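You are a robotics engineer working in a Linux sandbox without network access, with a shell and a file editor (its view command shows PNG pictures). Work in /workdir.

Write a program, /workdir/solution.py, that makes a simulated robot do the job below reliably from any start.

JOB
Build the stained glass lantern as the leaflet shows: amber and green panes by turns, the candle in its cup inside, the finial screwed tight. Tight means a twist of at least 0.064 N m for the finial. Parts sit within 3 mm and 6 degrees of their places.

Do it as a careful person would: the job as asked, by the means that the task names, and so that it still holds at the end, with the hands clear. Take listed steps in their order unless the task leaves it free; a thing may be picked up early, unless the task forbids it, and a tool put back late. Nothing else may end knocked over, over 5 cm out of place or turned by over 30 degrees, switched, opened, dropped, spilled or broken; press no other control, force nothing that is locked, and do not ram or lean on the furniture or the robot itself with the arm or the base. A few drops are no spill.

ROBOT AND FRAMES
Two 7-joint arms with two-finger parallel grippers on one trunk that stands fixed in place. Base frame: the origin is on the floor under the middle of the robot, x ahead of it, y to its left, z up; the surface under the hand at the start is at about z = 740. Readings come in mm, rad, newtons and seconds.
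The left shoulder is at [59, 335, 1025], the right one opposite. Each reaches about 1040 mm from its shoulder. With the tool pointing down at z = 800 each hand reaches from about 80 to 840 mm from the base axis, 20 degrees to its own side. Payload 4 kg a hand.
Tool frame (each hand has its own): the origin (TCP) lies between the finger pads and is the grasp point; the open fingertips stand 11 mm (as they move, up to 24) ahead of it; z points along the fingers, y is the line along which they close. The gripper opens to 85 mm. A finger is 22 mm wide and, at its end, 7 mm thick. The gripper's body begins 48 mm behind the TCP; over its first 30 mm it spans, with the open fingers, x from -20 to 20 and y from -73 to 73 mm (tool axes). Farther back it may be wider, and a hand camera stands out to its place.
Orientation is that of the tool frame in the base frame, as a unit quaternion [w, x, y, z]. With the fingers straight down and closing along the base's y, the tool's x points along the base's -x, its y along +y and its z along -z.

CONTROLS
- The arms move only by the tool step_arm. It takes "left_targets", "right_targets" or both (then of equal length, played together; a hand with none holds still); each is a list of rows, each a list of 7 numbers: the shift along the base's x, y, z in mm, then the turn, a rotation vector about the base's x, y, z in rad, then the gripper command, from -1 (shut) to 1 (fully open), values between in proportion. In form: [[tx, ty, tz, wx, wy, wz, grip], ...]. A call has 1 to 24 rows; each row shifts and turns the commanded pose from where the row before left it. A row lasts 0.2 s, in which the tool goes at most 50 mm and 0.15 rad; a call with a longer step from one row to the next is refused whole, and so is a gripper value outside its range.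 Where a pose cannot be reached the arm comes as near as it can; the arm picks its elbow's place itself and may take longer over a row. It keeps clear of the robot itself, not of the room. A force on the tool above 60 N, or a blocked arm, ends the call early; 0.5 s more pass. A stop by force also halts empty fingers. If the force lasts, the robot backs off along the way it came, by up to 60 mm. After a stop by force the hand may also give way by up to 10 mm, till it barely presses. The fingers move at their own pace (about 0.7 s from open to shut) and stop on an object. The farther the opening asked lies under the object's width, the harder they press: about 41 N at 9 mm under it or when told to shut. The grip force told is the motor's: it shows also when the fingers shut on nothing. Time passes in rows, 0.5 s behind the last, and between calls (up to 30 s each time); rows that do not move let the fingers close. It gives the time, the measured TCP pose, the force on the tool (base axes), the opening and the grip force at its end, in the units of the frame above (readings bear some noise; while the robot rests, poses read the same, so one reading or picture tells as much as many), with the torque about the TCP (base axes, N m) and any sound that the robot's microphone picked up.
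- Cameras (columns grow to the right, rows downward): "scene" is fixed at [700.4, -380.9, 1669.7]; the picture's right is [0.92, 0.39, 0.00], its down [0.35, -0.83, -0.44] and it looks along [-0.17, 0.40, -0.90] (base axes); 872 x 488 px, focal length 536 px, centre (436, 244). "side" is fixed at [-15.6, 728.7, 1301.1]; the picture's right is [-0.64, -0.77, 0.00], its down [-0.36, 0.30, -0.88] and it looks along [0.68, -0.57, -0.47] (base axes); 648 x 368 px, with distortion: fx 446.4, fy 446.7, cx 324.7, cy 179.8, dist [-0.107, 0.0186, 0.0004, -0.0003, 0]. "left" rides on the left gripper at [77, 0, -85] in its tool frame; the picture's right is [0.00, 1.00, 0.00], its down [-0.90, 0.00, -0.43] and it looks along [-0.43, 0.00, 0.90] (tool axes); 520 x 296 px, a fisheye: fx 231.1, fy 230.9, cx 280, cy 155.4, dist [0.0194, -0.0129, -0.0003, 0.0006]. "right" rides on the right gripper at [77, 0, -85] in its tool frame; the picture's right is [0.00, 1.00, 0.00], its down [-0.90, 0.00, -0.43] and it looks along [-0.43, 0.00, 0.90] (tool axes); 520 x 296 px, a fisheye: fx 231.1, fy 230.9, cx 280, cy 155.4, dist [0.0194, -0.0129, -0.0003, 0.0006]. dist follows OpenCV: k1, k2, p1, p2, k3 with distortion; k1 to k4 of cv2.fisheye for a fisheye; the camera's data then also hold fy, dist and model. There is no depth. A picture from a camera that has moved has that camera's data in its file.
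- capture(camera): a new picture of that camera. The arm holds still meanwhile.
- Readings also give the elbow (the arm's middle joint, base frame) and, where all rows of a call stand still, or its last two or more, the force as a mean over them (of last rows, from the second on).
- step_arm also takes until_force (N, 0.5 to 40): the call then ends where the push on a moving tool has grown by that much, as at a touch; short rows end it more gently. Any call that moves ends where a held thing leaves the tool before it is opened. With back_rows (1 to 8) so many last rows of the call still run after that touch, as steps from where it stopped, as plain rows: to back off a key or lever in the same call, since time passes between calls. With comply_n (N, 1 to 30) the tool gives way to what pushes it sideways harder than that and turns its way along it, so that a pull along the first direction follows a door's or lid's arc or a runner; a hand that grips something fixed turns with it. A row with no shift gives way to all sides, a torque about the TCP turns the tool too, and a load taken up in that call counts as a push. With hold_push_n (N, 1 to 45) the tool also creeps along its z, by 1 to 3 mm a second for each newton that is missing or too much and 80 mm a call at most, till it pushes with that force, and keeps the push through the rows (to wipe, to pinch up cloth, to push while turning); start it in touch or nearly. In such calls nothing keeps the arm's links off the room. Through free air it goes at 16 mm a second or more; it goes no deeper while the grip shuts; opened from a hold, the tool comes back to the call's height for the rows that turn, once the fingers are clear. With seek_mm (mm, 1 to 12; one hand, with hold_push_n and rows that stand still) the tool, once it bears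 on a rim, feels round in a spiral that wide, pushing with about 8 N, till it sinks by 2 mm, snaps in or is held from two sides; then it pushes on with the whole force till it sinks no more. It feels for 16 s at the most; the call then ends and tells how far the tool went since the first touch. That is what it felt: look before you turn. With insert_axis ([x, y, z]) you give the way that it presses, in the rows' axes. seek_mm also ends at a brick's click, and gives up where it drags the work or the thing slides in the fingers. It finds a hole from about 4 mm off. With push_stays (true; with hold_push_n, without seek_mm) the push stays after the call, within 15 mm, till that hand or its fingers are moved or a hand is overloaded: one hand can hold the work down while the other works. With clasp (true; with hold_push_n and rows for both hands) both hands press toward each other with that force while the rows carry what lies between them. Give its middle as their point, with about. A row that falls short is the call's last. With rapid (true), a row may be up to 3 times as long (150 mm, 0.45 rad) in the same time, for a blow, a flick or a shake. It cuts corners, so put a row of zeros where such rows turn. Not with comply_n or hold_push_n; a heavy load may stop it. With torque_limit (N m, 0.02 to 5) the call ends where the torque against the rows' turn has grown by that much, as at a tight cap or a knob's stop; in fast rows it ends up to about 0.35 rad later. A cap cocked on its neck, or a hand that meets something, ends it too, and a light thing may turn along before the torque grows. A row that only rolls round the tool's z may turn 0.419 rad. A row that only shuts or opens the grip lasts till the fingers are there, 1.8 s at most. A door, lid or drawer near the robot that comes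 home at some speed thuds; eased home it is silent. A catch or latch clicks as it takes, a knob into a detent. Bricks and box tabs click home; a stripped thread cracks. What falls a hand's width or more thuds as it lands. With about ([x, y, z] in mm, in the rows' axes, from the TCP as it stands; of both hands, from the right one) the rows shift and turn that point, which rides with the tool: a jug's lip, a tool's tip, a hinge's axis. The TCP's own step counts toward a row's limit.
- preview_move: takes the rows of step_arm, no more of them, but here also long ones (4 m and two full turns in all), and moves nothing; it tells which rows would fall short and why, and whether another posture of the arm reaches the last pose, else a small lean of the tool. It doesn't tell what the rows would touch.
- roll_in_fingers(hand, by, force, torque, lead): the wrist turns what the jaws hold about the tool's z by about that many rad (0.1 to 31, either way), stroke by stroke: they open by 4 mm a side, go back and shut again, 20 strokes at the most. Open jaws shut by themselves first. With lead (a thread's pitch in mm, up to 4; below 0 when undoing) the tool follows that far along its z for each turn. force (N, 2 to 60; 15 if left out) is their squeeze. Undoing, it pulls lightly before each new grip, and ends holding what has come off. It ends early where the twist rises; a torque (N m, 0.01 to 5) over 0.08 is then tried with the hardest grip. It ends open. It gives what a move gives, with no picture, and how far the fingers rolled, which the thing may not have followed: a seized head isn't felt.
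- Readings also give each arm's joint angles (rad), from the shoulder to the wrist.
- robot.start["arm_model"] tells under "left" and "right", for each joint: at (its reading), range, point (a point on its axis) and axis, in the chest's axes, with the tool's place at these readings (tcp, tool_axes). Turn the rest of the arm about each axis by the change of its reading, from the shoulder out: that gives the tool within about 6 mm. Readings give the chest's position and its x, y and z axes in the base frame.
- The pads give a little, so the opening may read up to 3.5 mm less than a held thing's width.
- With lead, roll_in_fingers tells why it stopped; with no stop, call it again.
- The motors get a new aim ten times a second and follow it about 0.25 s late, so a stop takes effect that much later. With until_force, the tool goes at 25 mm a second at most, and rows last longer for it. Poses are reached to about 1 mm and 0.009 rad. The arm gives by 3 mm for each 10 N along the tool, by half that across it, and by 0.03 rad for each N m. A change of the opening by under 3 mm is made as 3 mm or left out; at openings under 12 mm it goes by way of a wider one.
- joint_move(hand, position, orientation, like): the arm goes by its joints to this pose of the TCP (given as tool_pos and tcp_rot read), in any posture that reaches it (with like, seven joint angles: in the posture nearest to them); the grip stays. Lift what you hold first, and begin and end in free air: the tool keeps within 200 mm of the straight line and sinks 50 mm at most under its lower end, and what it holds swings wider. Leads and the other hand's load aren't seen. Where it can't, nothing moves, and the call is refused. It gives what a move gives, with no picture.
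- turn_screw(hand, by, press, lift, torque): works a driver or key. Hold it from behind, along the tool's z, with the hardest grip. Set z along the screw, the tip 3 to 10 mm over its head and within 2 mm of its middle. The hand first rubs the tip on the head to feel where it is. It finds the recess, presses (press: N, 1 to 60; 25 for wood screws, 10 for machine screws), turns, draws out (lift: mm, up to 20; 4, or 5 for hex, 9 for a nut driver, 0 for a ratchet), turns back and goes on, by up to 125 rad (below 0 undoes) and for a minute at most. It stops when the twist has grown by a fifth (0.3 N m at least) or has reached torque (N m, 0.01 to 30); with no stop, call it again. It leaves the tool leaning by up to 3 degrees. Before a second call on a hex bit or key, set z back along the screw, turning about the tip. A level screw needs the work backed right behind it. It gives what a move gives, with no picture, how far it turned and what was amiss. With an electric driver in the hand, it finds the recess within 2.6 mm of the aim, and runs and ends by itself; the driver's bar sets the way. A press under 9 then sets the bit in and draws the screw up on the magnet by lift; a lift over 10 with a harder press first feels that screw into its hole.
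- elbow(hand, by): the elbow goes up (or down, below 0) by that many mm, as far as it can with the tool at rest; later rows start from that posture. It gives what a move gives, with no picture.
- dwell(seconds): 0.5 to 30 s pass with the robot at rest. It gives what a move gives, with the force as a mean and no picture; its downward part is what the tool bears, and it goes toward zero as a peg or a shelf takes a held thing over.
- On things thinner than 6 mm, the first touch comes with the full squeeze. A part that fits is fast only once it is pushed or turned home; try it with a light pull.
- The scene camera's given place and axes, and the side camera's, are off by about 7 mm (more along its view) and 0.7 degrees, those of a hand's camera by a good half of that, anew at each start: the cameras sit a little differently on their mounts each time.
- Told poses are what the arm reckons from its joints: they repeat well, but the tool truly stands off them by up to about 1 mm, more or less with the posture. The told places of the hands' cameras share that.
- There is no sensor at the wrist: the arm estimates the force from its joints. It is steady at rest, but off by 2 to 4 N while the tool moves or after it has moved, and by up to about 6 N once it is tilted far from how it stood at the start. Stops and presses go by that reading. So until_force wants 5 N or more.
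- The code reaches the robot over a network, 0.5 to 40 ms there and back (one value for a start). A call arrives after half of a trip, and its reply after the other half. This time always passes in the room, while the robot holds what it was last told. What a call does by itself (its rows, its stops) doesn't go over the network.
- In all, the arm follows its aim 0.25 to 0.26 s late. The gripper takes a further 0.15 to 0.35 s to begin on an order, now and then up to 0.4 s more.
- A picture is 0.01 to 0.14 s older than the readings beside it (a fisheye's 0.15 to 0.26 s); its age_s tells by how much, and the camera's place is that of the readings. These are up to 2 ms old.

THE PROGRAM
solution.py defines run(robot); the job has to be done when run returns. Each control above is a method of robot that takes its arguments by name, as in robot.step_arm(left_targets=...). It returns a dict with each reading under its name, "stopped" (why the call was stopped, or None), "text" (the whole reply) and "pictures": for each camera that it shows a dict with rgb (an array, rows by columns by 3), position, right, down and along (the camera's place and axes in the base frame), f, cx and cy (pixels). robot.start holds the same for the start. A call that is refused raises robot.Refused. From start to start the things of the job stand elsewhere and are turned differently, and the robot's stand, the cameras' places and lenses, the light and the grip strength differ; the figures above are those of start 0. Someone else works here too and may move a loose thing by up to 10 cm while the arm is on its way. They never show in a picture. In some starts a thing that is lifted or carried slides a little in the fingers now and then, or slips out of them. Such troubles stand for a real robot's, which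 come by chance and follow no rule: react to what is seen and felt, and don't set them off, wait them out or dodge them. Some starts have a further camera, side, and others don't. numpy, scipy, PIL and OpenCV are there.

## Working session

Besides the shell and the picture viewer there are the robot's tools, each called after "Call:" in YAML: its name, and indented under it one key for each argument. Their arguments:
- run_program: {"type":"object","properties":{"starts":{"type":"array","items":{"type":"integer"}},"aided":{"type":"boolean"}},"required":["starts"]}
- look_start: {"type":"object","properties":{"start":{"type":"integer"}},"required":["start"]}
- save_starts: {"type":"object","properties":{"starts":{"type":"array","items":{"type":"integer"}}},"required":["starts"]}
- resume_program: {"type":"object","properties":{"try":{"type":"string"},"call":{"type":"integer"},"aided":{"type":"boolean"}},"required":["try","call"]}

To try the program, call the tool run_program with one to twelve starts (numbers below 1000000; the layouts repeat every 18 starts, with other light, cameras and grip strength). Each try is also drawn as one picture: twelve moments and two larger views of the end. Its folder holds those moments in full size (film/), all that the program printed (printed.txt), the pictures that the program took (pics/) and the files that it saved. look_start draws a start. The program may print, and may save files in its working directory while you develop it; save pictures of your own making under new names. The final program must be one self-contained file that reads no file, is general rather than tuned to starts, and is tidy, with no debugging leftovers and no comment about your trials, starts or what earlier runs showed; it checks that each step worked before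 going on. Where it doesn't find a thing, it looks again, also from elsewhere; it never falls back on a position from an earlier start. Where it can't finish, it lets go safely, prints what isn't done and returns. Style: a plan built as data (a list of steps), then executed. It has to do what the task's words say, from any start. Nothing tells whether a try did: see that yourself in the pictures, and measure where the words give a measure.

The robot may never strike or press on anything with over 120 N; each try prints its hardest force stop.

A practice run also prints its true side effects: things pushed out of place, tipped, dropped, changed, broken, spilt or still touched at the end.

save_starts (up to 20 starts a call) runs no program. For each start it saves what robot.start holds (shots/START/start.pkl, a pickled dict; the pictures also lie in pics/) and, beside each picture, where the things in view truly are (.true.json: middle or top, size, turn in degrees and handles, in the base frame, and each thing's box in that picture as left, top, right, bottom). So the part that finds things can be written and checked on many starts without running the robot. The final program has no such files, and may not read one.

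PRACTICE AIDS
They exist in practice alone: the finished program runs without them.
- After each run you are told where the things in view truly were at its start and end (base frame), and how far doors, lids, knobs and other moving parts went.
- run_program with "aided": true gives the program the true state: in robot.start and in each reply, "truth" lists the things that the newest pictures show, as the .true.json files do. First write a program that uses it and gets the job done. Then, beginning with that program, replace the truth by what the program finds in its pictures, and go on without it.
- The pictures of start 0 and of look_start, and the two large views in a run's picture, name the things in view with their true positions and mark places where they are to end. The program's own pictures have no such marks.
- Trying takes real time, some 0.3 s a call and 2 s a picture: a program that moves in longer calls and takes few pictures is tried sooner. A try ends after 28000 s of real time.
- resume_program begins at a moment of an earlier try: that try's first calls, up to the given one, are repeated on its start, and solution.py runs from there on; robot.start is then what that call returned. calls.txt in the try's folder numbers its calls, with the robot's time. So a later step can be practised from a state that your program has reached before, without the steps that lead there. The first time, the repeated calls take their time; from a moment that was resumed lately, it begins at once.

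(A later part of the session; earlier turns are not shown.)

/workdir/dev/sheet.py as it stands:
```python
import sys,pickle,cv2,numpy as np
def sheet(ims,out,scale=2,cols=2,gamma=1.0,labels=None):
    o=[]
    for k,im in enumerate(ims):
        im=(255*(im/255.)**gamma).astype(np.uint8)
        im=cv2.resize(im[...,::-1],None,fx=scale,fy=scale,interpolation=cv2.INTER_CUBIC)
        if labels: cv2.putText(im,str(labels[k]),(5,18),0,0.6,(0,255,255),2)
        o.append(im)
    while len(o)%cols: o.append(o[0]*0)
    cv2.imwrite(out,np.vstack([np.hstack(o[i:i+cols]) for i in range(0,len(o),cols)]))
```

Call:
run_program:
  starts: [23,24,25,26,27,28,29,30,31,32,33,34]
  aided: true

```text
start 23: the program ran to its end; ended at 408 s after 346 calls; force stops 0; side effects: none; picture: runs/017_start23/film.png
truly, at the start (base frame, mm): lantern frame middle [411.0, 4.0, 797.0], turned -166.0 degrees; candle cup middle [464.0, 163.0, 752.0], turned 86.0 degrees; lantern candle middle [572.0, -86.0, 761.0], turned -128.0 degrees; amber pane middle [567.0, 163.0, 798.0], turned -129.0 degrees; amber pane middle [604.0, 133.0, 798.0], turned -129.0 degrees; amber pane middle [641.0, 103.0, 798.0], turned -129.0 degrees; green pane middle [579.0, -225.0, 798.0], turned -105.0 degrees; green pane middle [625.0, -237.0, 798.0], turned -105.0 degrees; green pane middle [672.0, -250.0, 798.0], turned -105.0 degrees; lantern roof middle [537.0, 416.0, 778.0], turned -158.0 degrees; finial middle [567.0, -397.0, 752.0], turned -1.0 degrees; pane rack middle [624.0, -237.0, 754.0], turned -105.0 degrees
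truly, at the end (base frame, mm): lantern frame middle [411.0, 4.0, 797.0], turned -166.0 degrees; candle cup middle [411.0, 4.0, 786.0], turned -166.0 degrees; lantern candle middle [411.0, 4.0, 799.0], turned 119.0 degrees; amber pane middle [371.0, -34.0, 804.0], turned 134.0 degrees; amber pane middle [466.0, -11.0, 804.0], turned 74.0 degrees; amber pane middle [398.0, 59.0, 804.0], turned -166.0 degrees; green pane middle [424.0, -50.0, 804.0], turned -166.0 degrees; green pane middle [453.0, 43.0, 804.0], turned 134.0 degrees; green pane middle [358.0, 20.0, 804.0], turned -106.0 degrees; lantern roof middle [411.0, 3.0, 885.0], turned 14.0 degrees; finial middle [424.0, 199.0, 752.0], turned -14.0 degrees; pane rack middle [603.0, 134.0, 754.0], turned -129.0 degrees
== survey 0 0 == cup 53.5 44 == candle 88.2 88 == frame 125.5 128 == amber 0 125.5 128 == amber 1 165.3 175 == amber 2 200.2 219 == green 0 229.0 257 == green 1 262.6 300 == green 2 292.8 339 == roof 320.8 374 == stand 362.6 414   set down -0.4985482179878318
FAIL  in take
    arm, grip = self.choose_grip(arms, thing, grips, opening, lift)
                ~~~~~~~~~~~~~~~~^^^^^^^^^^^^^^^^^^^^^^^^^^^^^^^^^^^
  File "solution.py", line 369, in choose_grip
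    raise Setback(f"no hand can get at the {thing.name}")
<run_path>.Setback: no hand can get at the finial

[ 330.8  479.2 1009.8] 50.0 [('finial', [424.0, 199.0, 752.0], 87)]
[421.1 202.8 797.1] 45.6 [('finial', [424.0, 199.0, 752.0], 87)]
== screw 404.8 457 FAIL  in take
    arm, grip = self.choose_grip(arms, thing, grips, opening, lift)
                ~~~~~~~~~~~~~~~~^^^^^^^^^^^^^^^^^^^^^^^^^^^^^^^^^^^
  File "solution.py", line 369, in choose_grip
    raise Setback(f"no hand can get at the {thing.name}")
<run_path>.Setback: no hand can get at the finial

[ 329.9  480.1 1009.8] 50.0 [('finial', [424.0, 199.0, 752.0], 87)]
[420.5 202.8 958.9] 45.2 [('finial', [424.0, 199.0, 752.0], 87)]

start 24: the program ran to its end; ended at 546 s after 433 calls; force stops 0; side effects: none; picture: runs/017_start24/film.png
truly, at the start (base frame, mm): lantern frame middle [628.0, 48.0, 797.0], turned -71.0 degrees; candle cup middle [445.0, 167.0, 752.0], turned 46.0 degrees; lantern candle middle [431.0, 0.0, 761.0], turned -62.0 degrees; amber pane middle [579.0, 219.0, 798.0], turned -76.0 degrees; amber pane middle [626.0, 231.0, 798.0], turned -76.0 degrees; amber pane middle [672.0, 243.0, 798.0], turned -76.0 degrees; green pane middle [605.0, -201.0, 798.0], turned -96.0 degrees; green pane middle [653.0, -206.0, 798.0], turned -96.0 degrees; green pane middle [701.0, -211.0, 798.0], turned -96.0 degrees; lantern roof middle [625.0, 384.0, 778.0], turned -88.0 degrees; finial middle [383.0, -220.0, 752.0], turned 38.0 degrees; pane rack middle [624.0, 231.0, 754.0], turned -76.0 degrees; pane rack middle [651.0, -206.0, 754.0], turned -96.0 degrees; lantern leaflet middle [872.0, 38.0, 873.0], turned -86.0 degrees
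truly, at the end (base frame, mm): lantern frame middle [567.0, -10.0, 797.0], turned -79.0 degrees; candle cup middle [566.0, -10.0, 786.0], turned 125.0 degrees; lantern candle middle [567.0, -10.0, 799.0], turned 24.0 degrees; amber pane middle [604.0, -53.0, 804.0], turned 41.0 degrees; amber pane middle [585.0, 43.0, 804.0], turned -20.0 degrees; amber pane middle [511.0, -21.0, 804.0], turned 101.0 degrees; green pane middle [622.0, 0.0, 804.0], turned 101.0 degrees; green pane middle [531.0, 32.0, 804.0], turned 41.0 degrees; green pane middle [548.0, -64.0, 804.0], turned -19.0 degrees; lantern roof middle [567.0, -10.0, 885.0], turned -21.0 degrees; finial middle [567.0, -10.0, 939.0], turned -148.0 degrees; pane rack middle [651.0, -206.0, 754.0], turned -96.0 degrees
== survey 0 0 == cup 37.6 39 == candle 71.5 80 == frame 104.8 119 drag [628.   48.  739.5] [[620.0, 40.0], [590.0, 10.0], [560.0, 0.0]]
MOVED frame [560.5  -2.1 739. ] [566.  -11.  739.5]
frame at [566.  -11.  739.5] -79.0
== amber 0 124.9 145   fit amber pane 1 stop True short 10.6 [602.9 -54.7 884.8]
== amber 1 165.8 200   fit amber pane 2 stop True short 26.2 [584.8  42.6 900.6]
  SLID amber pane 2 off in tool [-0.6  0.5  6.9] tilt 1 w 56.1
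== amber 2 202.5 251   fit amber pane 3 stop True short 77.7 [512.1 -21.3 952. ]
  SLID amber pane 3 off in tool [-0.6  0.7  4.7] tilt 1 w 56.1
== green 0 239.2 300 == green 1 277.1 345   fit green pane 2 stop True short 2.2 [530.8  31.8 875.1]
== green 2 310.4 387 == roof 338.3 423   SLID roof off in tool [-0.1 -0.2  3.3] tilt 0 w 31.3
  fit roof stop True short 6.1 [566.6 -11.  924.9]
== stand 378.7 467   set down -1.2003665633495757
MOVED finial [377.1  36.5 752.9] [374.68024058  39.83558776 752.06111198]
  stood 0.261758238107177
== screw 468.0 548 MOVED finial [360.  20. 740.] [317.  54. 740.]
   >> roll_in_fingers 537.7 ['fingers rolled: 6.301', 'strokes: 4']
  rolled 6.301 4 None 537.7
  finial [ -0.    0.  176.5]

start 25: the program crashed; ended at 467 s after 390 calls; force stops 0; side effects: none; picture: runs/017_start25/film.png
truly, at the start (base frame, mm): lantern frame middle [692.0, 116.0, 797.0], turned 109.0 degrees; candle cup middle [527.0, 135.0, 752.0], turned -14.0 degrees; lantern candle middle [463.0, 159.0, 761.0], turned -173.0 degrees; amber pane middle [556.0, 345.0, 798.0], turned -69.0 degrees; amber pane middle [601.0, 362.0, 798.0], turned -69.0 degrees; amber pane middle [646.0, 379.0, 798.0], turned -69.0 degrees; green pane middle [495.0, -115.0, 798.0], turned -92.0 degrees; green pane middle [543.0, -117.0, 798.0], turned -92.0 degrees; green pane middle [591.0, -119.0, 798.0], turned -92.0 degrees; lantern roof middle [594.0, 573.0, 778.0], turned 150.0 degrees; finial middle [663.0, -76.0, 752.0], turned -47.0 degrees; pane rack middle [541.0, -117.0, 754.0], turned -92.0 degrees; pane rack middle [599.0, 361.0, 754.0], turned -69.0 degrees
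truly, at the end (base frame, mm): lantern frame middle [556.0, 13.0, 797.0], turned 91.0 degrees; candle cup middle [555.0, 12.0, 786.0], turned 60.0 degrees; lantern candle middle [460.0, 182.0, 761.0], turned 175.0 degrees; amber pane middle [528.0, 61.0, 804.0], turned 31.0 degrees; amber pane middle [528.0, -36.0, 804.0], turned 151.0 degrees; amber pane middle [612.0, 13.0, 804.0], turned 91.0 degrees; green pane middle [500.0, 13.0, 804.0], turned 91.0 degrees; green pane middle [584.0, -36.0, 804.0], turned -149.0 degrees; green pane middle [583.0, 61.0, 804.0], turned 151.0 degrees; lantern roof middle [557.0, 12.0, 885.0], turned -29.0 degrees; finial middle [349.0, 213.0, 752.0], turned -118.0 degrees; pane rack middle [541.0, -117.0, 754.0], turned -92.0 degrees; lantern leaflet middle [940.0, -11.0, 873.0], turned -94.0 degrees; pane rack middle [599.0, 361.0, 754.0], turned -69.0 degrees
MOVED frame [540.9  33.  738.1] [556.   13.  739.5]
frame at [556.   13.  739.5] 91.0
== amber 0 123.2 134 == amber 1 154.7 176 == amber 2 189.4 221   SLID amber pane 3 off in tool [0.3 0.4 8.4] tilt 1 w 55.9
== green 0 223.5 266   SLID green pane 1 off in tool [-0.1  0.2  6.2] tilt 2 w 55.9
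== green 1 259.3 312 == green 2 290.8 352 == roof 319.6 387   SLID roof off in tool [-0.1 -0.4  2.5] tilt 0 w 31.9
== stand 363.8 428   set down -0.7002196715621949
  stood 0.23622535570666514
== screw 444.1 503 FAIL line 337, in travel
    arm.move(self.over(arm, pose))
    ~~~~~~~~^^^^^^^^^^^^^^^^^^^^^^
  File "solution.py", line 176, in move
    raise Setback(f"the {self.side} hand did not get to its goal ({stopped or 'out of reach'})")
<run_path>.Setback: the left hand did not get to its goal (out of reach)

[551.4  10.1 967.3] 23.2 [('finial', [550.0, 13.0, 938.0], 15)]
   >> step_arm 466.1 ['heard: thud']
Traceback (most recent call last):
  File "solution.py", line 621, in run
    action(job, *arguments)
    ~~~~~~^^^^^^^^^^^^^^^^^
  File "solution.py", line 575, in screw_finial
    self.fit(arm, roof, [(0, shift(z=70) @ turn_z(a)) for a in range(0, 360, 30)], 18, 0, 45)
    ~~~~~~~~^^^^^^^^^^^^^^^^^^^^^^^^^^^^^^^^^^^^^^^^^^^^^^^^^^^^^^^^^^^^^^^^^^^^^^^^^^^^^^^^^
  File "solution.py", line 429, in fit
    self.travel(arm, tool(seat, entry))
    ~~~~~~~~~~~^^^^^^^^^^^^^^^^^^^^^^^^
  File "solution.py", line 337, in travel
    arm.move(self.over(arm, pose))
    ~~~~~~~~^^^^^^^^^^^^^^^^^^^^^^
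  File "solution.py", line 176, in move
    raise Setback(f"the {self.side} hand did not get to its goal ({stopped or 'out of reach'})")
<run_path>.Setback: the left hand did not get to its goal (out of reach)

During handling of the above exception, another exception occurred:

Traceback (most recent call last):
  File "solution.py", line 627, in run
    if arm.held: job.let_go(arm, 85)
                 ~~~~~~~~~~^^^^^^^^^
  File "solution.py", line 416, in let_go
    arm.move(arm.pose @ shift(z=-30), step=12)
    ~~~~~~~~^^^^^^^^^^^^^^^^^^^^^^^^^^^^^^^^^^
  File "solution.py", line 176, in move
    raise Setback(f"the {self.side} hand did not get to its goal ({stopped or 'out of reach'})")
<run_path>.Setback: the left hand did not get to its goal (out of reach)

start 26: the program ran to its end; ended at 545 s after 425 calls; force stops 0; side effects: none; picture: runs/017_start26/film.png
truly, at the start (base frame, mm): lantern frame middle [681.0, 66.0, 797.0], turned 48.0 degrees; candle cup middle [508.0, 175.0, 752.0], turned 123.0 degrees; lantern candle middle [418.0, 62.0, 761.0], turned -80.0 degrees; amber pane middle [657.0, 287.0, 798.0], turned -85.0 degrees; amber pane middle [705.0, 291.0, 798.0], turned -85.0 degrees; amber pane middle [753.0, 295.0, 798.0], turned -85.0 degrees; green pane middle [522.0, -156.0, 798.0], turned -79.0 degrees; green pane middle [569.0, -146.0, 798.0], turned -79.0 degrees; green pane middle [616.0, -137.0, 798.0], turned -79.0 degrees; lantern roof middle [480.0, 515.0, 778.0], turned -176.0 degrees; finial middle [538.0, -284.0, 752.0], turned -61.0 degrees; pane rack middle [567.0, -147.0, 754.0], turned -79.0 degrees
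truly, at the end (base frame, mm): lantern frame middle [574.0, -24.0, 797.0], turned 27.0 degrees; candle cup middle [574.0, -25.0, 786.0], turned -169.0 degrees; lantern candle middle [573.0, -25.0, 799.0], turned -19.0 degrees; amber pane middle [605.0, 23.0, 804.0], turned -33.0 degrees; amber pane middle [519.0, -21.0, 804.0], turned 87.0 degrees; amber pane middle [599.0, -74.0, 804.0], turned -154.0 degrees; green pane middle [548.0, 26.0, 804.0], turned -153.0 degrees; green pane middle [543.0, -71.0, 804.0], turned -33.0 degrees; green pane middle [630.0, -27.0, 804.0], turned 87.0 degrees; lantern roof middle [574.0, -24.0, 885.0], turned -35.0 degrees; finial middle [574.0, -24.0, 939.0], turned 155.0 degrees; pane rack middle [567.0, -147.0, 754.0], turned -78.0 degrees
== survey 0 0 == cup 46.7 40 == candle 78.6 80 == frame 109.0 118 drag [681.   66.  739.5] [[680.0, 65.0], [650.0, 35.0], [620.0, 10.0], [590.0, 0.0], [560.0, 0.0]]
MOVED frame [559.8  -1.6 738.5] [574.  -24.  739.5]
frame at [574.  -24.  739.5] 26.999999999999993
== amber 0 133.2 150 == amber 1 165.1 191 == amber 2 196.5 233   fit amber pane 3 stop True short 11.2 [598.9 -73.4 886.5]
== green 0 244.2 297 == green 1 282.0 340 == green 2 310.5 375   SLID green pane 3 off in tool [-0.3 -1.7 -0. ] tilt 2 w 56.2
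  fit green pane 3 stop True short 35.0 [629.  -26.6 910.1]
  SLID green pane 3 off in tool [ 1.2 -1.2 -0.2] tilt 2 w 56.2
== roof 349.3 426 == stand 393.4 468   SLID finial off in tool [ 1.6 -0.9 -0.3] tilt 89 w 25.0
  set down -0.3069353676067976
MOVED finial [376.   34.7 753. ] [380.56577281  30.95540725 752.01227706]
  stood 1.6526112945335854
== screw 473.1 541    >> roll_in_fingers 537.0 ['fingers rolled: 6.301', 'strokes: 4']
  rolled 6.301 4 None 537.0
  finial [  0.    0.  176.5]

start 27: the program ran to its end; ended at 528 s after 424 calls; force stops 0; side effects: none; picture: runs/017_start27/film.png
truly, at the start (base frame, mm): lantern frame middle [631.0, 52.0, 797.0], turned -115.0 degrees; candle cup middle [398.0, 152.0, 752.0], turned 140.0 degrees; lantern candle middle [436.0, -34.0, 761.0], turned 116.0 degrees; amber pane middle [600.0, 324.0, 798.0], turned -95.0 degrees; amber pane middle [648.0, 319.0, 798.0], turned -95.0 degrees; amber pane middle [696.0, 315.0, 798.0], turned -95.0 degrees; green pane middle [612.0, -187.0, 798.0], turned -117.0 degrees; green pane middle [655.0, -209.0, 798.0], turned -117.0 degrees; green pane middle [698.0, -231.0, 798.0], turned -117.0 degrees; lantern roof middle [610.0, 511.0, 778.0], turned 154.0 degrees; finial middle [630.0, -354.0, 752.0], turned -10.0 degrees; pane rack middle [653.0, -208.0, 754.0], turned -117.0 degrees; pane rack middle [646.0, 319.0, 754.0], turned -95.0 degrees
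truly, at the end (base frame, mm): lantern frame middle [555.0, 16.0, 797.0], turned -102.0 degrees; candle cup middle [554.0, 16.0, 786.0], turned -109.0 degrees; lantern candle middle [553.0, 17.0, 799.0], turned -130.0 degrees; amber pane middle [572.0, -37.0, 804.0], turned 18.0 degrees; amber pane middle [592.0, 57.0, 804.0], turned -42.0 degrees; amber pane middle [697.0, 314.0, 798.0], turned -95.0 degrees; green pane middle [610.0, 4.0, 804.0], turned -102.0 degrees; green pane middle [537.0, 69.0, 804.0], turned 18.0 degrees; green pane middle [518.0, -26.0, 804.0], turned 139.0 degrees; lantern roof middle [556.0, 16.0, 885.0], turned -42.0 degrees; finial middle [556.0, 16.0, 939.0], turned 79.0 degrees; pane rack middle [646.0, 319.0, 754.0], turned -95.0 degrees; pane rack middle [653.0, -208.0, 754.0], turned -117.0 degrees
== survey 0 0 == cup 38.6 38 == candle 75.6 83 == frame 110.0 121 drag [631.   52.  739.5] [[620.0, 40.0], [590.0, 10.0], [560.0, 0.0]]
MOVED frame [560.9  -2.4 737.9] [555.   16.  739.5]
frame at [555.   16.  739.5] -102.0
== amber 0 130.2 148   fit amber pane 1 stop True short 22.3 [571.7 -37.7 896.1]
== amber 1 169.6 200 == amber 2 204.1 245 FAIL   File "solution.py", line 176, in move
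    raise Setback(f"the {self.side} hand did not get to its goal ({stopped or 'out of reach'})")
<run_path>.Setback: the left hand did not get to its goal (stopped in row 4 (left hand): the held thing left the tool; the commanded pose is now the measured one)

[695.9 314.8 881.3] 44.2 [('amber pane', [572.0, -37.0, 804.0], 0), ('amber pane', [593.0, 58.0, 804.0], 0), ('amber pane', [697.0, 314.0, 798.0], 4), ('green pane', [612.0, -187.0, 798.0], 2), ('green pane', [655.0, -209.0, 798.0], 2), ('green pane', [698.0, -231.0, 798.0], 2), ('finial', [630.0, -354.0, 752.0], 89), ('pane rack', [646.0, 319.0, 754.0], 0), ('pane rack', [653.0, -208.0, 754.0], 0)]
[ 329.6 -370.2 1010.2] 85.1 [('finial', [630.0, -354.0, 752.0], 89)]
== green 0 223.7 267 == green 1 259.2 311 == green 2 297.0 359   fit green pane 3 stop True short 2.8 [518.2 -25.8 878. ]
== roof 333.4 399 == stand 378.5 442   set down -1.0000929760929012
MOVED finial [375.7  76.6 753.2] [379.56757511  74.93068926 752.04864636]
  stood 0.5798181528872419
== screw 457.3 514    >> roll_in_fingers 519.3 ['fingers rolled: 6.301', 'strokes: 4']
  rolled 6.301 4 None 519.3
  finial [ -0.2   1.  176.5]

start 28: the program ran to its end; ended at 525 s after 409 calls; force stops 0; side effects: none; picture: runs/017_start28/film.png
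truly, at the start (base frame, mm): lantern frame middle [602.0, 46.0, 797.0], turned 95.0 degrees; candle cup middle [454.0, 194.0, 752.0], turned 26.0 degrees; lantern candle middle [443.0, -63.0, 761.0], turned 121.0 degrees; amber pane middle [561.0, 200.0, 798.0], turned -78.0 degrees; amber pane middle [608.0, 210.0, 798.0], turned -78.0 degrees; amber pane middle [655.0, 219.0, 798.0], turned -78.0 degrees; green pane middle [611.0, -250.0, 798.0], turned -105.0 degrees; green pane middle [657.0, -263.0, 798.0], turned -105.0 degrees; green pane middle [704.0, -276.0, 798.0], turned -105.0 degrees; lantern roof middle [524.0, 396.0, 778.0], turned -21.0 degrees; finial middle [407.0, -166.0, 752.0], turned -41.0 degrees; pane rack middle [606.0, 209.0, 754.0], turned -78.0 degrees; pane rack middle [656.0, -263.0, 754.0], turned -105.0 degrees; lantern leaflet middle [896.0, 75.0, 873.0], turned -101.0 degrees
truly, at the end (base frame, mm): lantern frame middle [553.0, 5.0, 797.0], turned 96.0 degrees; candle cup middle [553.0, 5.0, 786.0], turned 148.0 degrees; lantern candle middle [553.0, 5.0, 799.0], turned 51.0 degrees; amber pane middle [520.0, 50.0, 804.0], turned -144.0 degrees; amber pane middle [530.0, -46.0, 804.0], turned 156.0 degrees; amber pane middle [608.0, 11.0, 804.0], turned 96.0 degrees; green pane middle [497.0, -1.0, 804.0], turned 96.0 degrees; green pane middle [586.0, -40.0, 804.0], turned -144.0 degrees; green pane middle [575.0, 57.0, 804.0], turned 156.0 degrees; lantern roof middle [554.0, 6.0, 885.0], turned 156.0 degrees; finial middle [554.0, 6.0, 939.0], turned -106.0 degrees; pane rack middle [656.0, -263.0, 754.0], turned -105.0 degrees
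== survey 0 0 == cup 39.7 38 == candle 74.0 79 == frame 111.9 119 drag [602.   46.  739.5] [[585.0, 30.0], [555.0, 5.0]]
frame at [553.    5.  739.5] 96.0
== amber 0 141.9 151 == amber 1 171.8 188 == amber 2 208.0 235 == green 0 240.8 278   SLID green pane 1 off in tool [-1.5  0.   4. ] tilt 2 w 55.9
== green 1 279.0 323 == green 2 311.4 362 == roof 341.6 399 == stand 384.6 439   set down -0.3998259421558714
MOVED finial [375.2  77.7 752.8] [379.46196812  75.02724182 751.97596007]
  stood 0.3731464831910216
== screw 462.2 512    >> roll_in_fingers 516.2 ['fingers rolled: 6.301', 'strokes: 3']
  rolled 6.301 3 None 516.2
  finial [  0.9  -1.1 176.5]

start 29: the program ran to its end; ended at 569 s after 446 calls; force stops 0; side effects: none; picture: runs/017_start29/film.png
truly, at the start (base frame, mm): lantern frame middle [696.0, -11.0, 797.0], turned 87.0 degrees; candle cup middle [461.0, -39.0, 752.0], turned -143.0 degrees; lantern candle middle [531.0, -126.0, 761.0], turned -92.0 degrees; amber pane middle [680.0, 307.0, 798.0], turned -125.0 degrees; amber pane middle [719.0, 279.0, 798.0], turned -125.0 degrees; amber pane middle [759.0, 252.0, 798.0], turned -125.0 degrees; green pane middle [636.0, -187.0, 798.0], turned -84.0 degrees; green pane middle [683.0, -182.0, 798.0], turned -84.0 degrees; green pane middle [731.0, -177.0, 798.0], turned -84.0 degrees; lantern roof middle [746.0, 490.0, 778.0], turned 60.0 degrees; finial middle [635.0, -278.0, 752.0], turned -79.0 degrees; pane rack middle [718.0, 280.0, 754.0], turned -125.0 degrees; pane rack middle [682.0, -182.0, 754.0], turned -84.0 degrees; lantern leaflet middle [898.0, -45.0, 873.0], turned -94.0 degrees
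truly, at the end (base frame, mm): lantern frame middle [560.0, -5.0, 797.0], turned 88.0 degrees; candle cup middle [559.0, -5.0, 786.0], turned 87.0 degrees; lantern candle middle [558.0, -6.0, 799.0], turned -169.0 degrees; amber pane middle [534.0, 44.0, 804.0], turned 28.0 degrees; amber pane middle [530.0, -52.0, 804.0], turned 148.0 degrees; amber pane middle [616.0, -7.0, 804.0], turned -92.0 degrees; green pane middle [504.0, -3.0, 804.0], turned -92.0 degrees; green pane middle [586.0, -55.0, 804.0], turned 28.0 degrees; green pane middle [590.0, 43.0, 804.0], turned 149.0 degrees; lantern roof middle [560.0, -6.0, 885.0], turned -93.0 degrees; finial middle [560.0, -6.0, 939.0], turned 93.0 degrees
== survey 0 0 == cup 39.0 34 drag [696.  -11.  739.5] [[695.0, -10.0], [665.0, -35.0]]
frame at [663.  -33.  739.5] 88.0
MOVED cup [461. -39. 740.] [444.  35. 740.]
== candle 98.2 105 == frame 133.1 145 drag [663.  -33.  739.5] [[650.0, -35.0], [620.0, -25.0], [590.0, -25.0], [560.0, -5.0]]
frame at [560.   -5.  739.5] 88.0
== amber 0 155.6 176   SLID amber pane 1 off in tool [1.4 1.  1.9] tilt 2 w 56.2
== amber 1 200.1 229   SLID amber pane 2 off in tool [-0.7  0.   3.6] tilt 2 w 56.2
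== amber 2 237.3 274   SLID amber pane 3 off in tool [-0.  -0.2  2.2] tilt 2 w 56.2
== green 0 276.3 326 == green 1 312.3 368 == green 2 344.1 406 == roof 374.5 443 == stand 416.5 483   set down -0.30072148008673594
MOVED finial [375.6  56.5 753.3] [379.16234396  53.36390325 751.96383408]
  stood 0.05807170767559455
== screw 496.1 557    >> roll_in_fingers 560.1 ['fingers rolled: 6.301', 'strokes: 4']
  rolled 6.301 4 None 560.1
  finial [ -1.   -0.  176.5]

start 30: the program ran to its end; ended at 543 s after 415 calls; force stops 0; side effects: none; picture: runs/017_start30/film.png
truly, at the start (base frame, mm): lantern frame middle [614.0, 42.0, 797.0], turned -89.0 degrees; candle cup middle [585.0, 211.0, 752.0], turned -161.0 degrees; lantern candle middle [437.0, -53.0, 761.0], turned 178.0 degrees; amber pane middle [521.0, 319.0, 798.0], turned -87.0 degrees; amber pane middle [569.0, 322.0, 798.0], turned -87.0 degrees; amber pane middle [617.0, 324.0, 798.0], turned -87.0 degrees; green pane middle [457.0, -192.0, 798.0], turned -98.0 degrees; green pane middle [504.0, -199.0, 798.0], turned -98.0 degrees; green pane middle [552.0, -206.0, 798.0], turned -98.0 degrees; lantern roof middle [725.0, 532.0, 778.0], turned -83.0 degrees; finial middle [636.0, -305.0, 752.0], turned 97.0 degrees; pane rack middle [567.0, 321.0, 754.0], turned -87.0 degrees; pane rack middle [503.0, -198.0, 754.0], turned -98.0 degrees
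truly, at the end (base frame, mm): lantern frame middle [558.0, -2.0, 797.0], turned -89.0 degrees; lantern candle middle [558.0, -2.0, 799.0], turned 104.0 degrees; amber pane middle [587.0, -50.0, 804.0], turned 31.0 degrees; amber pane middle [585.0, 47.0, 804.0], turned 151.0 degrees; amber pane middle [502.0, -4.0, 804.0], turned 91.0 degrees; green pane middle [614.0, -1.0, 804.0], turned -89.0 degrees; green pane middle [529.0, 45.0, 804.0], turned 31.0 degrees; green pane middle [530.0, -51.0, 804.0], turned 151.0 degrees; lantern roof middle [559.0, -2.0, 885.0], turned 91.0 degrees; finial middle [559.0, -2.0, 939.0], turned 163.0 degrees; pane rack middle [502.0, -198.0, 754.0], turned -98.0 degrees; pane rack middle [567.0, 321.0, 754.0], turned -87.0 degrees
== survey 0 0 == cup 37.5 35 == candle 70.4 77 == frame 109.2 119 drag [614.   42.  739.5] [[590.0, 15.0], [560.0, 0.0]]
frame at [558.   -2.  739.5] -89.0
== amber 0 137.4 149   fit amber pane 1 stop True short 6.3 [587.5 -51.3 881.7]
== amber 1 180.0 207 == amber 2 212.8 250 == green 0 244.2 292 == green 1 278.6 334 == green 2 312.3 376 == roof 345.8 415 MOVED roof [725. 532. 740.] [659. 467. 740.]
== stand 393.4 461   set down -0.4988519386987491
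MOVED finial [376.8  55.9 753.5] [380.1449197   53.38113033 751.98829281]
  stood -0.07356119647818105
== screw 470.5 533    >> roll_in_fingers 534.9 ['fingers rolled: 6.301', 'strokes: 4']
  rolled 6.301 4 None 534.9
  finial [  0.    1.  176.5]

start 31: the program ran to its end; ended at 528 s after 415 calls; force stops 0; side effects: none; picture: runs/017_start31/film.png
truly, at the start (base frame, mm): lantern frame middle [619.0, 18.0, 797.0], turned -36.0 degrees; candle cup middle [478.0, 190.0, 752.0], turned 25.0 degrees; lantern candle middle [424.0, 31.0, 761.0], turned 81.0 degrees; amber pane middle [619.0, 212.0, 798.0], turned -100.0 degrees; amber pane middle [667.0, 204.0, 798.0], turned -100.0 degrees; amber pane middle [714.0, 196.0, 798.0], turned -100.0 degrees; green pane middle [421.0, -170.0, 798.0], turned -89.0 degrees; green pane middle [469.0, -170.0, 798.0], turned -89.0 degrees; green pane middle [517.0, -169.0, 798.0], turned -89.0 degrees; lantern roof middle [475.0, 405.0, 778.0], turned 156.0 degrees; finial middle [628.0, -222.0, 752.0], turned 148.0 degrees; pane rack middle [468.0, -170.0, 754.0], turned -89.0 degrees; pane rack middle [665.0, 204.0, 754.0], turned -100.0 degrees
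truly, at the end (base frame, mm): lantern frame middle [558.0, -4.0, 797.0], turned -36.0 degrees; candle cup middle [557.0, -4.0, 786.0], turned 144.0 degrees; lantern candle middle [557.0, -4.0, 799.0], turned -157.0 degrees; amber pane middle [614.0, -10.0, 804.0], turned 84.0 degrees; amber pane middle [535.0, 47.0, 804.0], turned -156.0 degrees; amber pane middle [525.0, -49.0, 804.0], turned -36.0 degrees; green pane middle [591.0, 41.0, 804.0], turned 144.0 degrees; green pane middle [502.0, 2.0, 804.0], turned 84.0 degrees; green pane middle [581.0, -55.0, 804.0], turned -156.0 degrees; lantern roof middle [558.0, -4.0, 885.0], turned -37.0 degrees; finial middle [558.0, -4.0, 939.0], turned -136.0 degrees; pane rack middle [468.0, -170.0, 754.0], turned -89.0 degrees
== survey 0 0 == cup 38.8 34 == candle 75.5 76 == frame 110.9 119 drag [619.   18.  739.5] [[620.0, 20.0], [590.0, 0.0], [560.0, 0.0]]
frame at [558.   -4.  739.5] -36.0
== amber 0 131.9 146 == amber 1 166.5 191   fit amber pane 2 stop True short 2.2 [535.5  48.  875.9]
== amber 2 198.4 231   fit amber pane 3 stop True short 2.2 [524.3 -49.8 876.2]
== green 0 225.6 268 == green 1 264.4 316 == green 2 301.2 363 == roof 334.4 401 == stand 375.3 442   set down -0.8010149307326628
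  stood -0.04500014213772374
== screw 454.1 514    >> roll_in_fingers 519.9 ['fingers rolled: 6.301', 'strokes: 4']
  rolled 6.301 4 None 519.9
  finial [ -0.    0.  176.5]

start 32: the program ran to its end; ended at 419 s after 395 calls; force stops 0; side effects: none; picture: runs/017_start32/film.png
truly, at the start (base frame, mm): lantern frame middle [623.0, 101.0, 797.0], turned -48.0 degrees; candle cup middle [381.0, 183.0, 752.0], turned 2.0 degrees; lantern candle middle [384.0, 40.0, 761.0], turned -80.0 degrees; amber pane middle [586.0, 309.0, 798.0], turned -93.0 degrees; amber pane middle [634.0, 306.0, 798.0], turned -93.0 degrees; amber pane middle [682.0, 303.0, 798.0], turned -93.0 degrees; green pane middle [459.0, -109.0, 798.0], turned -123.0 degrees; green pane middle [499.0, -135.0, 798.0], turned -123.0 degrees; green pane middle [539.0, -160.0, 798.0], turned -123.0 degrees; lantern roof middle [472.0, 570.0, 778.0], turned -153.0 degrees; finial middle [618.0, -276.0, 752.0], turned 153.0 degrees; pane rack middle [632.0, 306.0, 754.0], turned -93.0 degrees; pane rack middle [498.0, -134.0, 754.0], turned -123.0 degrees; lantern leaflet middle [855.0, 10.0, 873.0], turned -88.0 degrees
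truly, at the end (base frame, mm): lantern frame middle [527.0, 49.0, 797.0], turned -20.0 degrees; candle cup middle [527.0, 50.0, 786.0], turned 146.0 degrees; lantern candle middle [526.0, 50.0, 799.0], turned 57.0 degrees; amber pane middle [583.0, 60.0, 804.0], turned 100.0 degrees; amber pane middle [491.0, 92.0, 804.0], turned 40.0 degrees; amber pane middle [508.0, -3.0, 804.0], turned -20.0 degrees; green pane middle [547.0, 102.0, 804.0], turned 160.0 degrees; green pane middle [472.0, 40.0, 804.0], turned 100.0 degrees; green pane middle [564.0, 7.0, 804.0], turned -140.0 degrees; lantern roof middle [528.0, 49.0, 885.0], turned 39.0 degrees; finial middle [385.0, 117.0, 752.0], turned -28.0 degrees; pane rack middle [498.0, -134.0, 754.0], turned -123.0 degrees; pane rack middle [632.0, 306.0, 754.0], turned -93.0 degrees
0.0 rad; no clear posture reaches the last pose from here; it does with the tool turned by [-0.105, 0.07, -0.227] rad about the base axes)"]
   >> preview_move 416.1 ["left hand would fall short: row 3, 4, 5 (row 3: the arm would meet the robot's body; short by 0.0 mm and 0.401 rad; no clear posture reaches the last pose from here; it does with the tool turned by [-0.192, 0.122, -0.14] rad about the base axes)"]
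   >> preview_move 416.1 ["left hand would fall short: row 2, 3, 4 (row 2: the arm would meet the robot's body; short by 1.0 mm and 0.279 rad; no clear posture reaches the last pose from here; it does with the tool turned by [0.192, -0.122, 0.14] rad about the base axes)"]
   >> preview_move 416.1 ["left hand would fall short: row 2, 3, 4 (row 2: the arm would meet the robot's body; short by 1.0 mm and 0.279 rad; no clear posture reaches the last pose from here; it does with the tool turned by [0.209, -0.14, 0.0] rad about the base axes)"]
   >> preview_move 416.1 ["left hand would fall short: row 3, 4, 5 (row 3: the arm would meet the robot's body; short by 1.0 mm and 0.436 rad; no clear posture reaches the last pose from here; it does with the tool turned by [-0.157, 0.105, -0.192] rad about the base axes)"]
   >> preview_move 416.1 ["left hand would fall short: row 2, 3, 4 (row 2: the arm would meet the robot's body; short by 1.0 mm and 0.297 rad; no clear posture reaches the last pose from here; it does with the tool turned by [0.209, -0.14, 0.07] rad about the base axes)"]
   >> preview_move 416.1 ["left hand would fall short: row 2, 3, 4 (row 2: the arm would meet the robot's body; short by 0.0 mm and 0.262 rad; no clear posture reaches the last pose from here; it does with the tool turned by [-0.192, 0.122, -0.14] rad about the base axes)"]
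   >> preview_move 416.1 ["left hand would fall short: row 2, 3, 4 (row 2: the arm would meet the robot's body; short by 0.0 mm and 0.262 rad; no clear posture reaches the last pose from here; it does with the tool turned by [-0.105, 0.07, -0.227] rad about the base axes)"]
FAIL  in take
    arm, grip = self.choose_grip(arms, thing, grips, opening, lift)
                ~~~~~~~~~~~~~~~~^^^^^^^^^^^^^^^^^^^^^^^^^^^^^^^^^^^
  File "solution.py", line 369, in choose_grip
    raise Setback(f"no hand can get at the {thing.name}")
<run_path>.Setback: no hand can get at the finial

[383.4 114.6 958.8] 12.9 [('finial', [385.0, 117.0, 752.0], 87)]
[ 330.8 -368.8 1009.5] 45.2 [('finial', [385.0, 117.0, 752.0], 87)]

start 33: the program ran to its end; ended at 549 s after 432 calls; force stops 0; side effects: none; picture: runs/017_start33/film.png
truly, at the start (base frame, mm): lantern frame middle [725.0, 27.0, 797.0], turned 121.0 degrees; candle cup middle [506.0, 107.0, 752.0], turned 111.0 degrees; lantern candle middle [495.0, -67.0, 761.0], turned -121.0 degrees; amber pane middle [619.0, 233.0, 798.0], turned -94.0 degrees; amber pane middle [667.0, 230.0, 798.0], turned -94.0 degrees; amber pane middle [715.0, 227.0, 798.0], turned -94.0 degrees; green pane middle [498.0, -234.0, 798.0], turned -85.0 degrees; green pane middle [546.0, -230.0, 798.0], turned -85.0 degrees; green pane middle [594.0, -225.0, 798.0], turned -85.0 degrees; lantern roof middle [729.0, 369.0, 778.0], turned -177.0 degrees; finial middle [728.0, -248.0, 752.0], turned -22.0 degrees; pane rack middle [544.0, -230.0, 754.0], turned -85.0 degrees
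truly, at the end (base frame, mm): lantern frame middle [558.0, 9.0, 797.0], turned 123.0 degrees; candle cup middle [557.0, 8.0, 786.0], turned -147.0 degrees; lantern candle middle [558.0, 9.0, 799.0], turned -11.0 degrees; amber pane middle [509.0, 34.0, 804.0], turned 63.0 degrees; amber pane middle [561.0, -48.0, 804.0], turned 3.0 degrees; amber pane middle [605.0, 40.0, 804.0], turned 123.0 degrees; green pane middle [511.0, -23.0, 804.0], turned -57.0 degrees; green pane middle [608.0, -17.0, 804.0], turned -117.0 degrees; green pane middle [555.0, 64.0, 804.0], turned 3.0 degrees; lantern roof middle [558.0, 9.0, 885.0], turned 1.0 degrees; finial middle [558.0, 9.0, 939.0], turned 101.0 degrees; pane rack middle [544.0, -230.0, 754.0], turned -85.0 degrees
== survey 0 0 == cup 46.4 44 drag [725.   27.  739.5] [[705.0, 30.0], [675.0, 50.0]]
frame at [669.   46.  739.5] 118.99999999999997
== candle 100.8 109 == frame 134.5 146 drag [669.   46.  739.5] [[650.0, 25.0], [620.0, 0.0], [590.0, 0.0], [560.0, 0.0]]
MOVED frame [560.2   1.1 738.5] [558.    8.  739.5]
frame at [558.    8.  739.5] 122.99999999999999
== amber 0 156.2 175 == amber 1 187.5 217 == amber 2 217.9 257   fit amber pane 3 stop True short 82.2 [607.   40.1 956. ]
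== green 0 252.7 305 == green 1 288.6 347 == green 2 319.4 385 == roof 353.6 428 == stand 398.3 471   set down 0.19913870740322182
MOVED finial [375.2  77.3 753.7] [378.55625534  73.9411495  751.98068097]
  stood 0.560571711535431
== screw 479.4 544    >> roll_in_fingers 540.4 ['fingers rolled: 6.301', 'strokes: 4']
  rolled 6.301 4 None 540.4
  finial [  0.    0.  176.5]

start 34: the program ran to its end; ended at 519 s after 425 calls; force stops 0; side effects: none; picture: runs/017_start34/film.png
truly, at the start (base frame, mm): lantern frame middle [619.0, 67.0, 797.0], turned 28.0 degrees; candle cup middle [351.0, 71.0, 752.0], turned -124.0 degrees; lantern candle middle [434.0, -29.0, 761.0], turned -161.0 degrees; amber pane middle [458.0, 237.0, 798.0], turned -54.0 degrees; amber pane middle [497.0, 265.0, 798.0], turned -54.0 degrees; amber pane middle [537.0, 293.0, 798.0], turned -54.0 degrees; green pane middle [612.0, -115.0, 798.0], turned -85.0 degrees; green pane middle [660.0, -112.0, 798.0], turned -85.0 degrees; green pane middle [708.0, -108.0, 798.0], turned -85.0 degrees; lantern roof middle [441.0, 500.0, 778.0], turned 30.0 degrees; finial middle [525.0, -265.0, 752.0], turned -163.0 degrees; pane rack middle [496.0, 264.0, 754.0], turned -54.0 degrees; pane rack middle [658.0, -112.0, 754.0], turned -85.0 degrees; lantern leaflet middle [885.0, 184.0, 873.0], turned -89.0 degrees
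truly, at the end (base frame, mm): lantern frame middle [547.0, 17.0, 797.0], turned 30.0 degrees; candle cup middle [548.0, 17.0, 786.0], turned 1.0 degrees; lantern candle middle [549.0, 17.0, 799.0], turned 136.0 degrees; amber pane middle [575.0, 66.0, 804.0], turned -30.0 degrees; amber pane middle [491.0, 17.0, 804.0], turned 90.0 degrees; amber pane middle [575.0, -31.0, 804.0], turned 30.0 degrees; green pane middle [519.0, 66.0, 804.0], turned -150.0 degrees; green pane middle [519.0, -31.0, 804.0], turned -30.0 degrees; green pane middle [603.0, 17.0, 804.0], turned -90.0 degrees; lantern roof middle [547.0, 17.0, 885.0], turned -152.0 degrees; finial middle [547.0, 17.0, 939.0], turned 21.0 degrees; pane rack middle [496.0, 264.0, 754.0], turned -54.0 degrees
== survey 0 0 == cup 38.0 34   fit cup stop True short 38.4 [618.9  67.2 840.8]
== candle 78.5 83 == frame 118.1 125 drag [619.   67.  739.5] [[610.0, 55.0], [580.0, 25.0], [550.0, 15.0]]
MOVED frame [550.7  14.1 737.7] [547.   17.  739.5]
frame at [547.   17.  739.5] 29.999999999999996
== amber 0 147.9 158   fit amber pane 1 stop True short 81.4 [575.2  64.4 956. ]
== amber 1 187.4 207 == amber 2 216.6 247 == green 0 248.3 288 == green 1 283.1 331 == green 2 312.8 369 == roof 344.4 407 == stand 386.1 447   set down -0.39891800623706786
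MOVED finial [344.7  43.4 753.4] [347.47579596  40.02951227 751.9595661 ]
  stood 0.6970728625759648
== screw 458.6 515    >> roll_in_fingers 509.2 ['fingers rolled: 6.283', 'strokes: 3']
  rolled 6.283 3 None 509.2
  finial [  0.    0.  176.5]
```

```bash
cd /workdir && head -12 runs/017_start25/printed.txt | cut -c1-330; echo; grep -v "^   >> preview" runs/017_start32/printed.txt | sed -n 3,14p | cut -c1-300;  grep -m2 "^   >> preview" runs/017_start32/printed.txt | cut -c1-300
python - <<'E'
import pickle,numpy as np
for s in (24,29,30):
    L=pickle.load(open(f'runs/017_start{s}/log.pkl','rb'))
    name={24:'finial',29:'candle cup',30:'lantern roof'}[s]
    last=None
    for i,e in enumerate(L):
        t=[t for t in e['truth'] if t['name']==name]
        if t and (last is None or np.linalg.norm(np.array(t[0]['centre'])-last)>5):
            print(s,i,e['tag'],e['tool'][:3,3],t[0]['centre'],t[0]['yaw'],'prev:',L[i-1]['tag'],any(x['name']==name for x in L[i-1]['truth'])); last=np.array(t[0]['centre'])
E
```

```text
== survey 0 0 == cup 38.5 33 == candle 75.1 73 FAIL   File "solution.py", line 176, in move
    raise Setback(f"the {self.side} hand did not get to its goal ({stopped or 'out of reach'})")
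<run_path>.Setback: the left hand did not get to its goal (stopped in row 4 (left hand): the held thing left the tool; the commanded pose is now the measured one)

[463.8 158.3 818.4] 25.9 [('candle cup', [692.0, 116.0, 786.0], 0), ('lantern candle', [459.0, 164.0, 761.0], 0), ('finial', [663.0, -76.0, 752.0], 89)]
[ 329.4 -369.5 1009.8] 85.2 [('finial', [663.0, -76.0, 752.0], 89)]
== frame 95.4 98 drag [692.  116.  739.5] [[690.0, 115.0], [660.0, 85.0], [630.0, 55.0], [600.0, 45.0], [570.0, 45.0], [540.0, 30.0]]
MOVED frame [540.9  33.  738.1] [556.   13.  739.5]
frame at [556.   13.  739.5] 91.0
== amber 0 123.2 134 == amber 1 154.7 176 == amber 2 189.4 221   SLID amber pane 3 off in tool [0.3 0.4 8.4] tilt 1 w 55.9
== green 0 223.5 266   SLID green pane 1 off in tool [-0.1  0.2  6.2] tilt 2 w 55.9
== green 1 259.3 312 == green 2 290.8 352 == roof 319.6 387   SLID roof off in tool [-0.1 -0.4  2.5] tilt 0 w 31.9

frame at [527.   49.  739.5] -20.0
== amber 0 127.9 145 == amber 1 160.9 188 == amber 2 191.2 227   SLID amber pane 3 off in tool [-0.1 -1.8 -0. ] tilt 2 w 55.9
== green 0 219.8 265 == green 1 253.5 308 == green 2 285.6 350 == roof 316.8 388   SLID roof off in tool [-1.4 -1.  -0.1] tilt 0 w 31.5
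== stand 355.6 427   set down -0.4996010541964324
MOVED finial [392.4 138.5 752.8] [397.90584356 136.0378352  752.00573737]
   >> step_arm 410.5 ["left hand out of reach, approached as far as the arm can: row 3 (row 3: the arm would meet the robot's body; short by 3.0 mm and 0.0 rad)"]
FAIL ^^^^^^^^^^^^^^^^^^^^^^^^^
  File "solution.py", line 389, in take
    if abs(arm.width - width) > 3.5: raise Setback(f'grip on {thing.name} reads {arm.width}')
                                     ^^^^^^^^^^^^^^^^^^^^^^^^^^^^^^^^^^^^^^^^^^^^^^^^^^^^^^^^
<run_path>.Setback: grip on finial reads 12.9

   >> preview_move 416.1 ["left hand would fall short: row 2, 3, 4 (row 2: the arm would meet the robot's body; short by 1.0 mm and 0.681 rad; no clear posture reaches the last pose from here; it does with the tool turned by [-0.209, 0.14, 0.0] rad about the base axes)"]
   >> preview_move 416.1 ["left hand would fall short: row 2, 3, 4 (row 2: the arm would meet the robot's body; short by 1.0 mm and 0.541 rad; no clear posture reaches the last pose from here; it does with the tool turned by [-0.192, 0.122, 0.122] rad about the base axes)"]
24 0 survey [ 559.9  -99.8 1039.7] [383.0, -220.0, 752.0] 38.0 prev: screwed True
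24 59 carry finial [362.6  21.  963.6] [360.0, 19.0, 948.0] 51.0 prev: grip finial True
24 60 far finial [357.2  19.5 959.6] [358.0, 24.0, 752.0] 128.0 prev: carry finial True
24 63 turned [370.6  31.2 815.5] [360.0, 21.0, 812.0] 68.0 prev: grip finial True
24 64 stood [386.8  45.6 808.8] [360.0, 20.0, 763.0] 69.0 prev: turned True
24 66 near finial [360.1  19.8 814.3] [317.0, 54.0, 763.0] 67.0 prev: far finial True
24 70 hover finial [567.7 -10.1 964.1] [567.0, -10.0, 958.0] -147.0 prev: grip finial True
24 71 screwed [567.  -10.6 995.1] [567.0, -10.0, 939.0] -148.0 prev: hover finial True
29 0 survey [ 559.9  -99.7 1039.7] [461.0, -39.0, 752.0] -143.0 prev: screwed True
29 13 near cup [460.4 -39.6 814.2] [444.0, 35.0, 752.0] -144.0 prev: far cup True
29 17 hover cup [663.6 -33.8 896.7] [663.0, -34.0, 879.0] 86.0 prev: grip cup True
29 18 done cup [662.8 -32.2 889.5] [664.0, -33.0, 786.0] 87.0 prev: hover cup True
29 26 dragged [505.   26.6 853.2] [559.0, -5.0, 786.0] 87.0 prev: grip frame True
30 0 survey [ 559.6 -100.3 1040.2] [725.0, 532.0, 778.0] -83.0 prev: screwed True
30 48 near roof [726.2 532.1 852.7] [659.0, 467.0, 778.0] -83.0 prev: far roof True
30 52 aside roof [651.9 164.3 934.9] [651.0, 165.0, 905.0] 91.0 prev: grip roof True
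30 53 hover roof [558.3  -1.3 934.2] [557.0, -1.0, 905.0] 91.0 prev: aside roof True
30 54 done roof [559.3  -2.  959.6] [559.0, -2.0, 885.0] 91.0 prev: hover roof True
```

```bash
cd /workdir && grep -A3 "== screw" runs/017_start25/printed.txt | head -3 | cut -c1-200; ls runs/017_start25/pics | tail -8; python - <<'E'
import sys; sys.path.insert(0,'dev')
from sheet import *
import glob
f=sorted(glob.glob('runs/017_start25/pics/*.png'))[-6:]
ims=[cv2.imread(x)[...,::-1][60:296,140:420] for x in f]
L=pickle.load(open('runs/017_start32/log.pkl','rb'))
E=[e for e in L if e['tag'] in ('grip frame','dragged','near frame')]
ims+=[e['pic']['rgb'][60:296,140:420] for e in E][-3:]
sheet(ims,'tmp/a.png',scale=2,cols=3,gamma=0.7,labels=[x[-14:] for x in f]+[e['tag'] for e in E][-3:])
for e in E: print(e['tag'],e['w'],[(t['centre'],t['yaw']) for t in e['truth'] if 'frame' in t['name']], e['tool'][:3,3])
E
```

```text
== screw 444.1 503 FAIL line 337, in travel
    arm.move(self.over(arm, pose))
    ~~~~~~~~^^^^^^^^^^^^^^^^^^^^^^
416_left.json
416_left.png
419_left.json
419_left.png
424_left.json
424_left.png
430_left.json
430_left.png
grip frame 14.4 [([623.0, 101.0, 797.0], -48.0)] [560.6  88.  853.5]
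dragged 14.8 [([527.0, 49.0, 797.0], -20.0)] [480.2   5.4 852.1]
```

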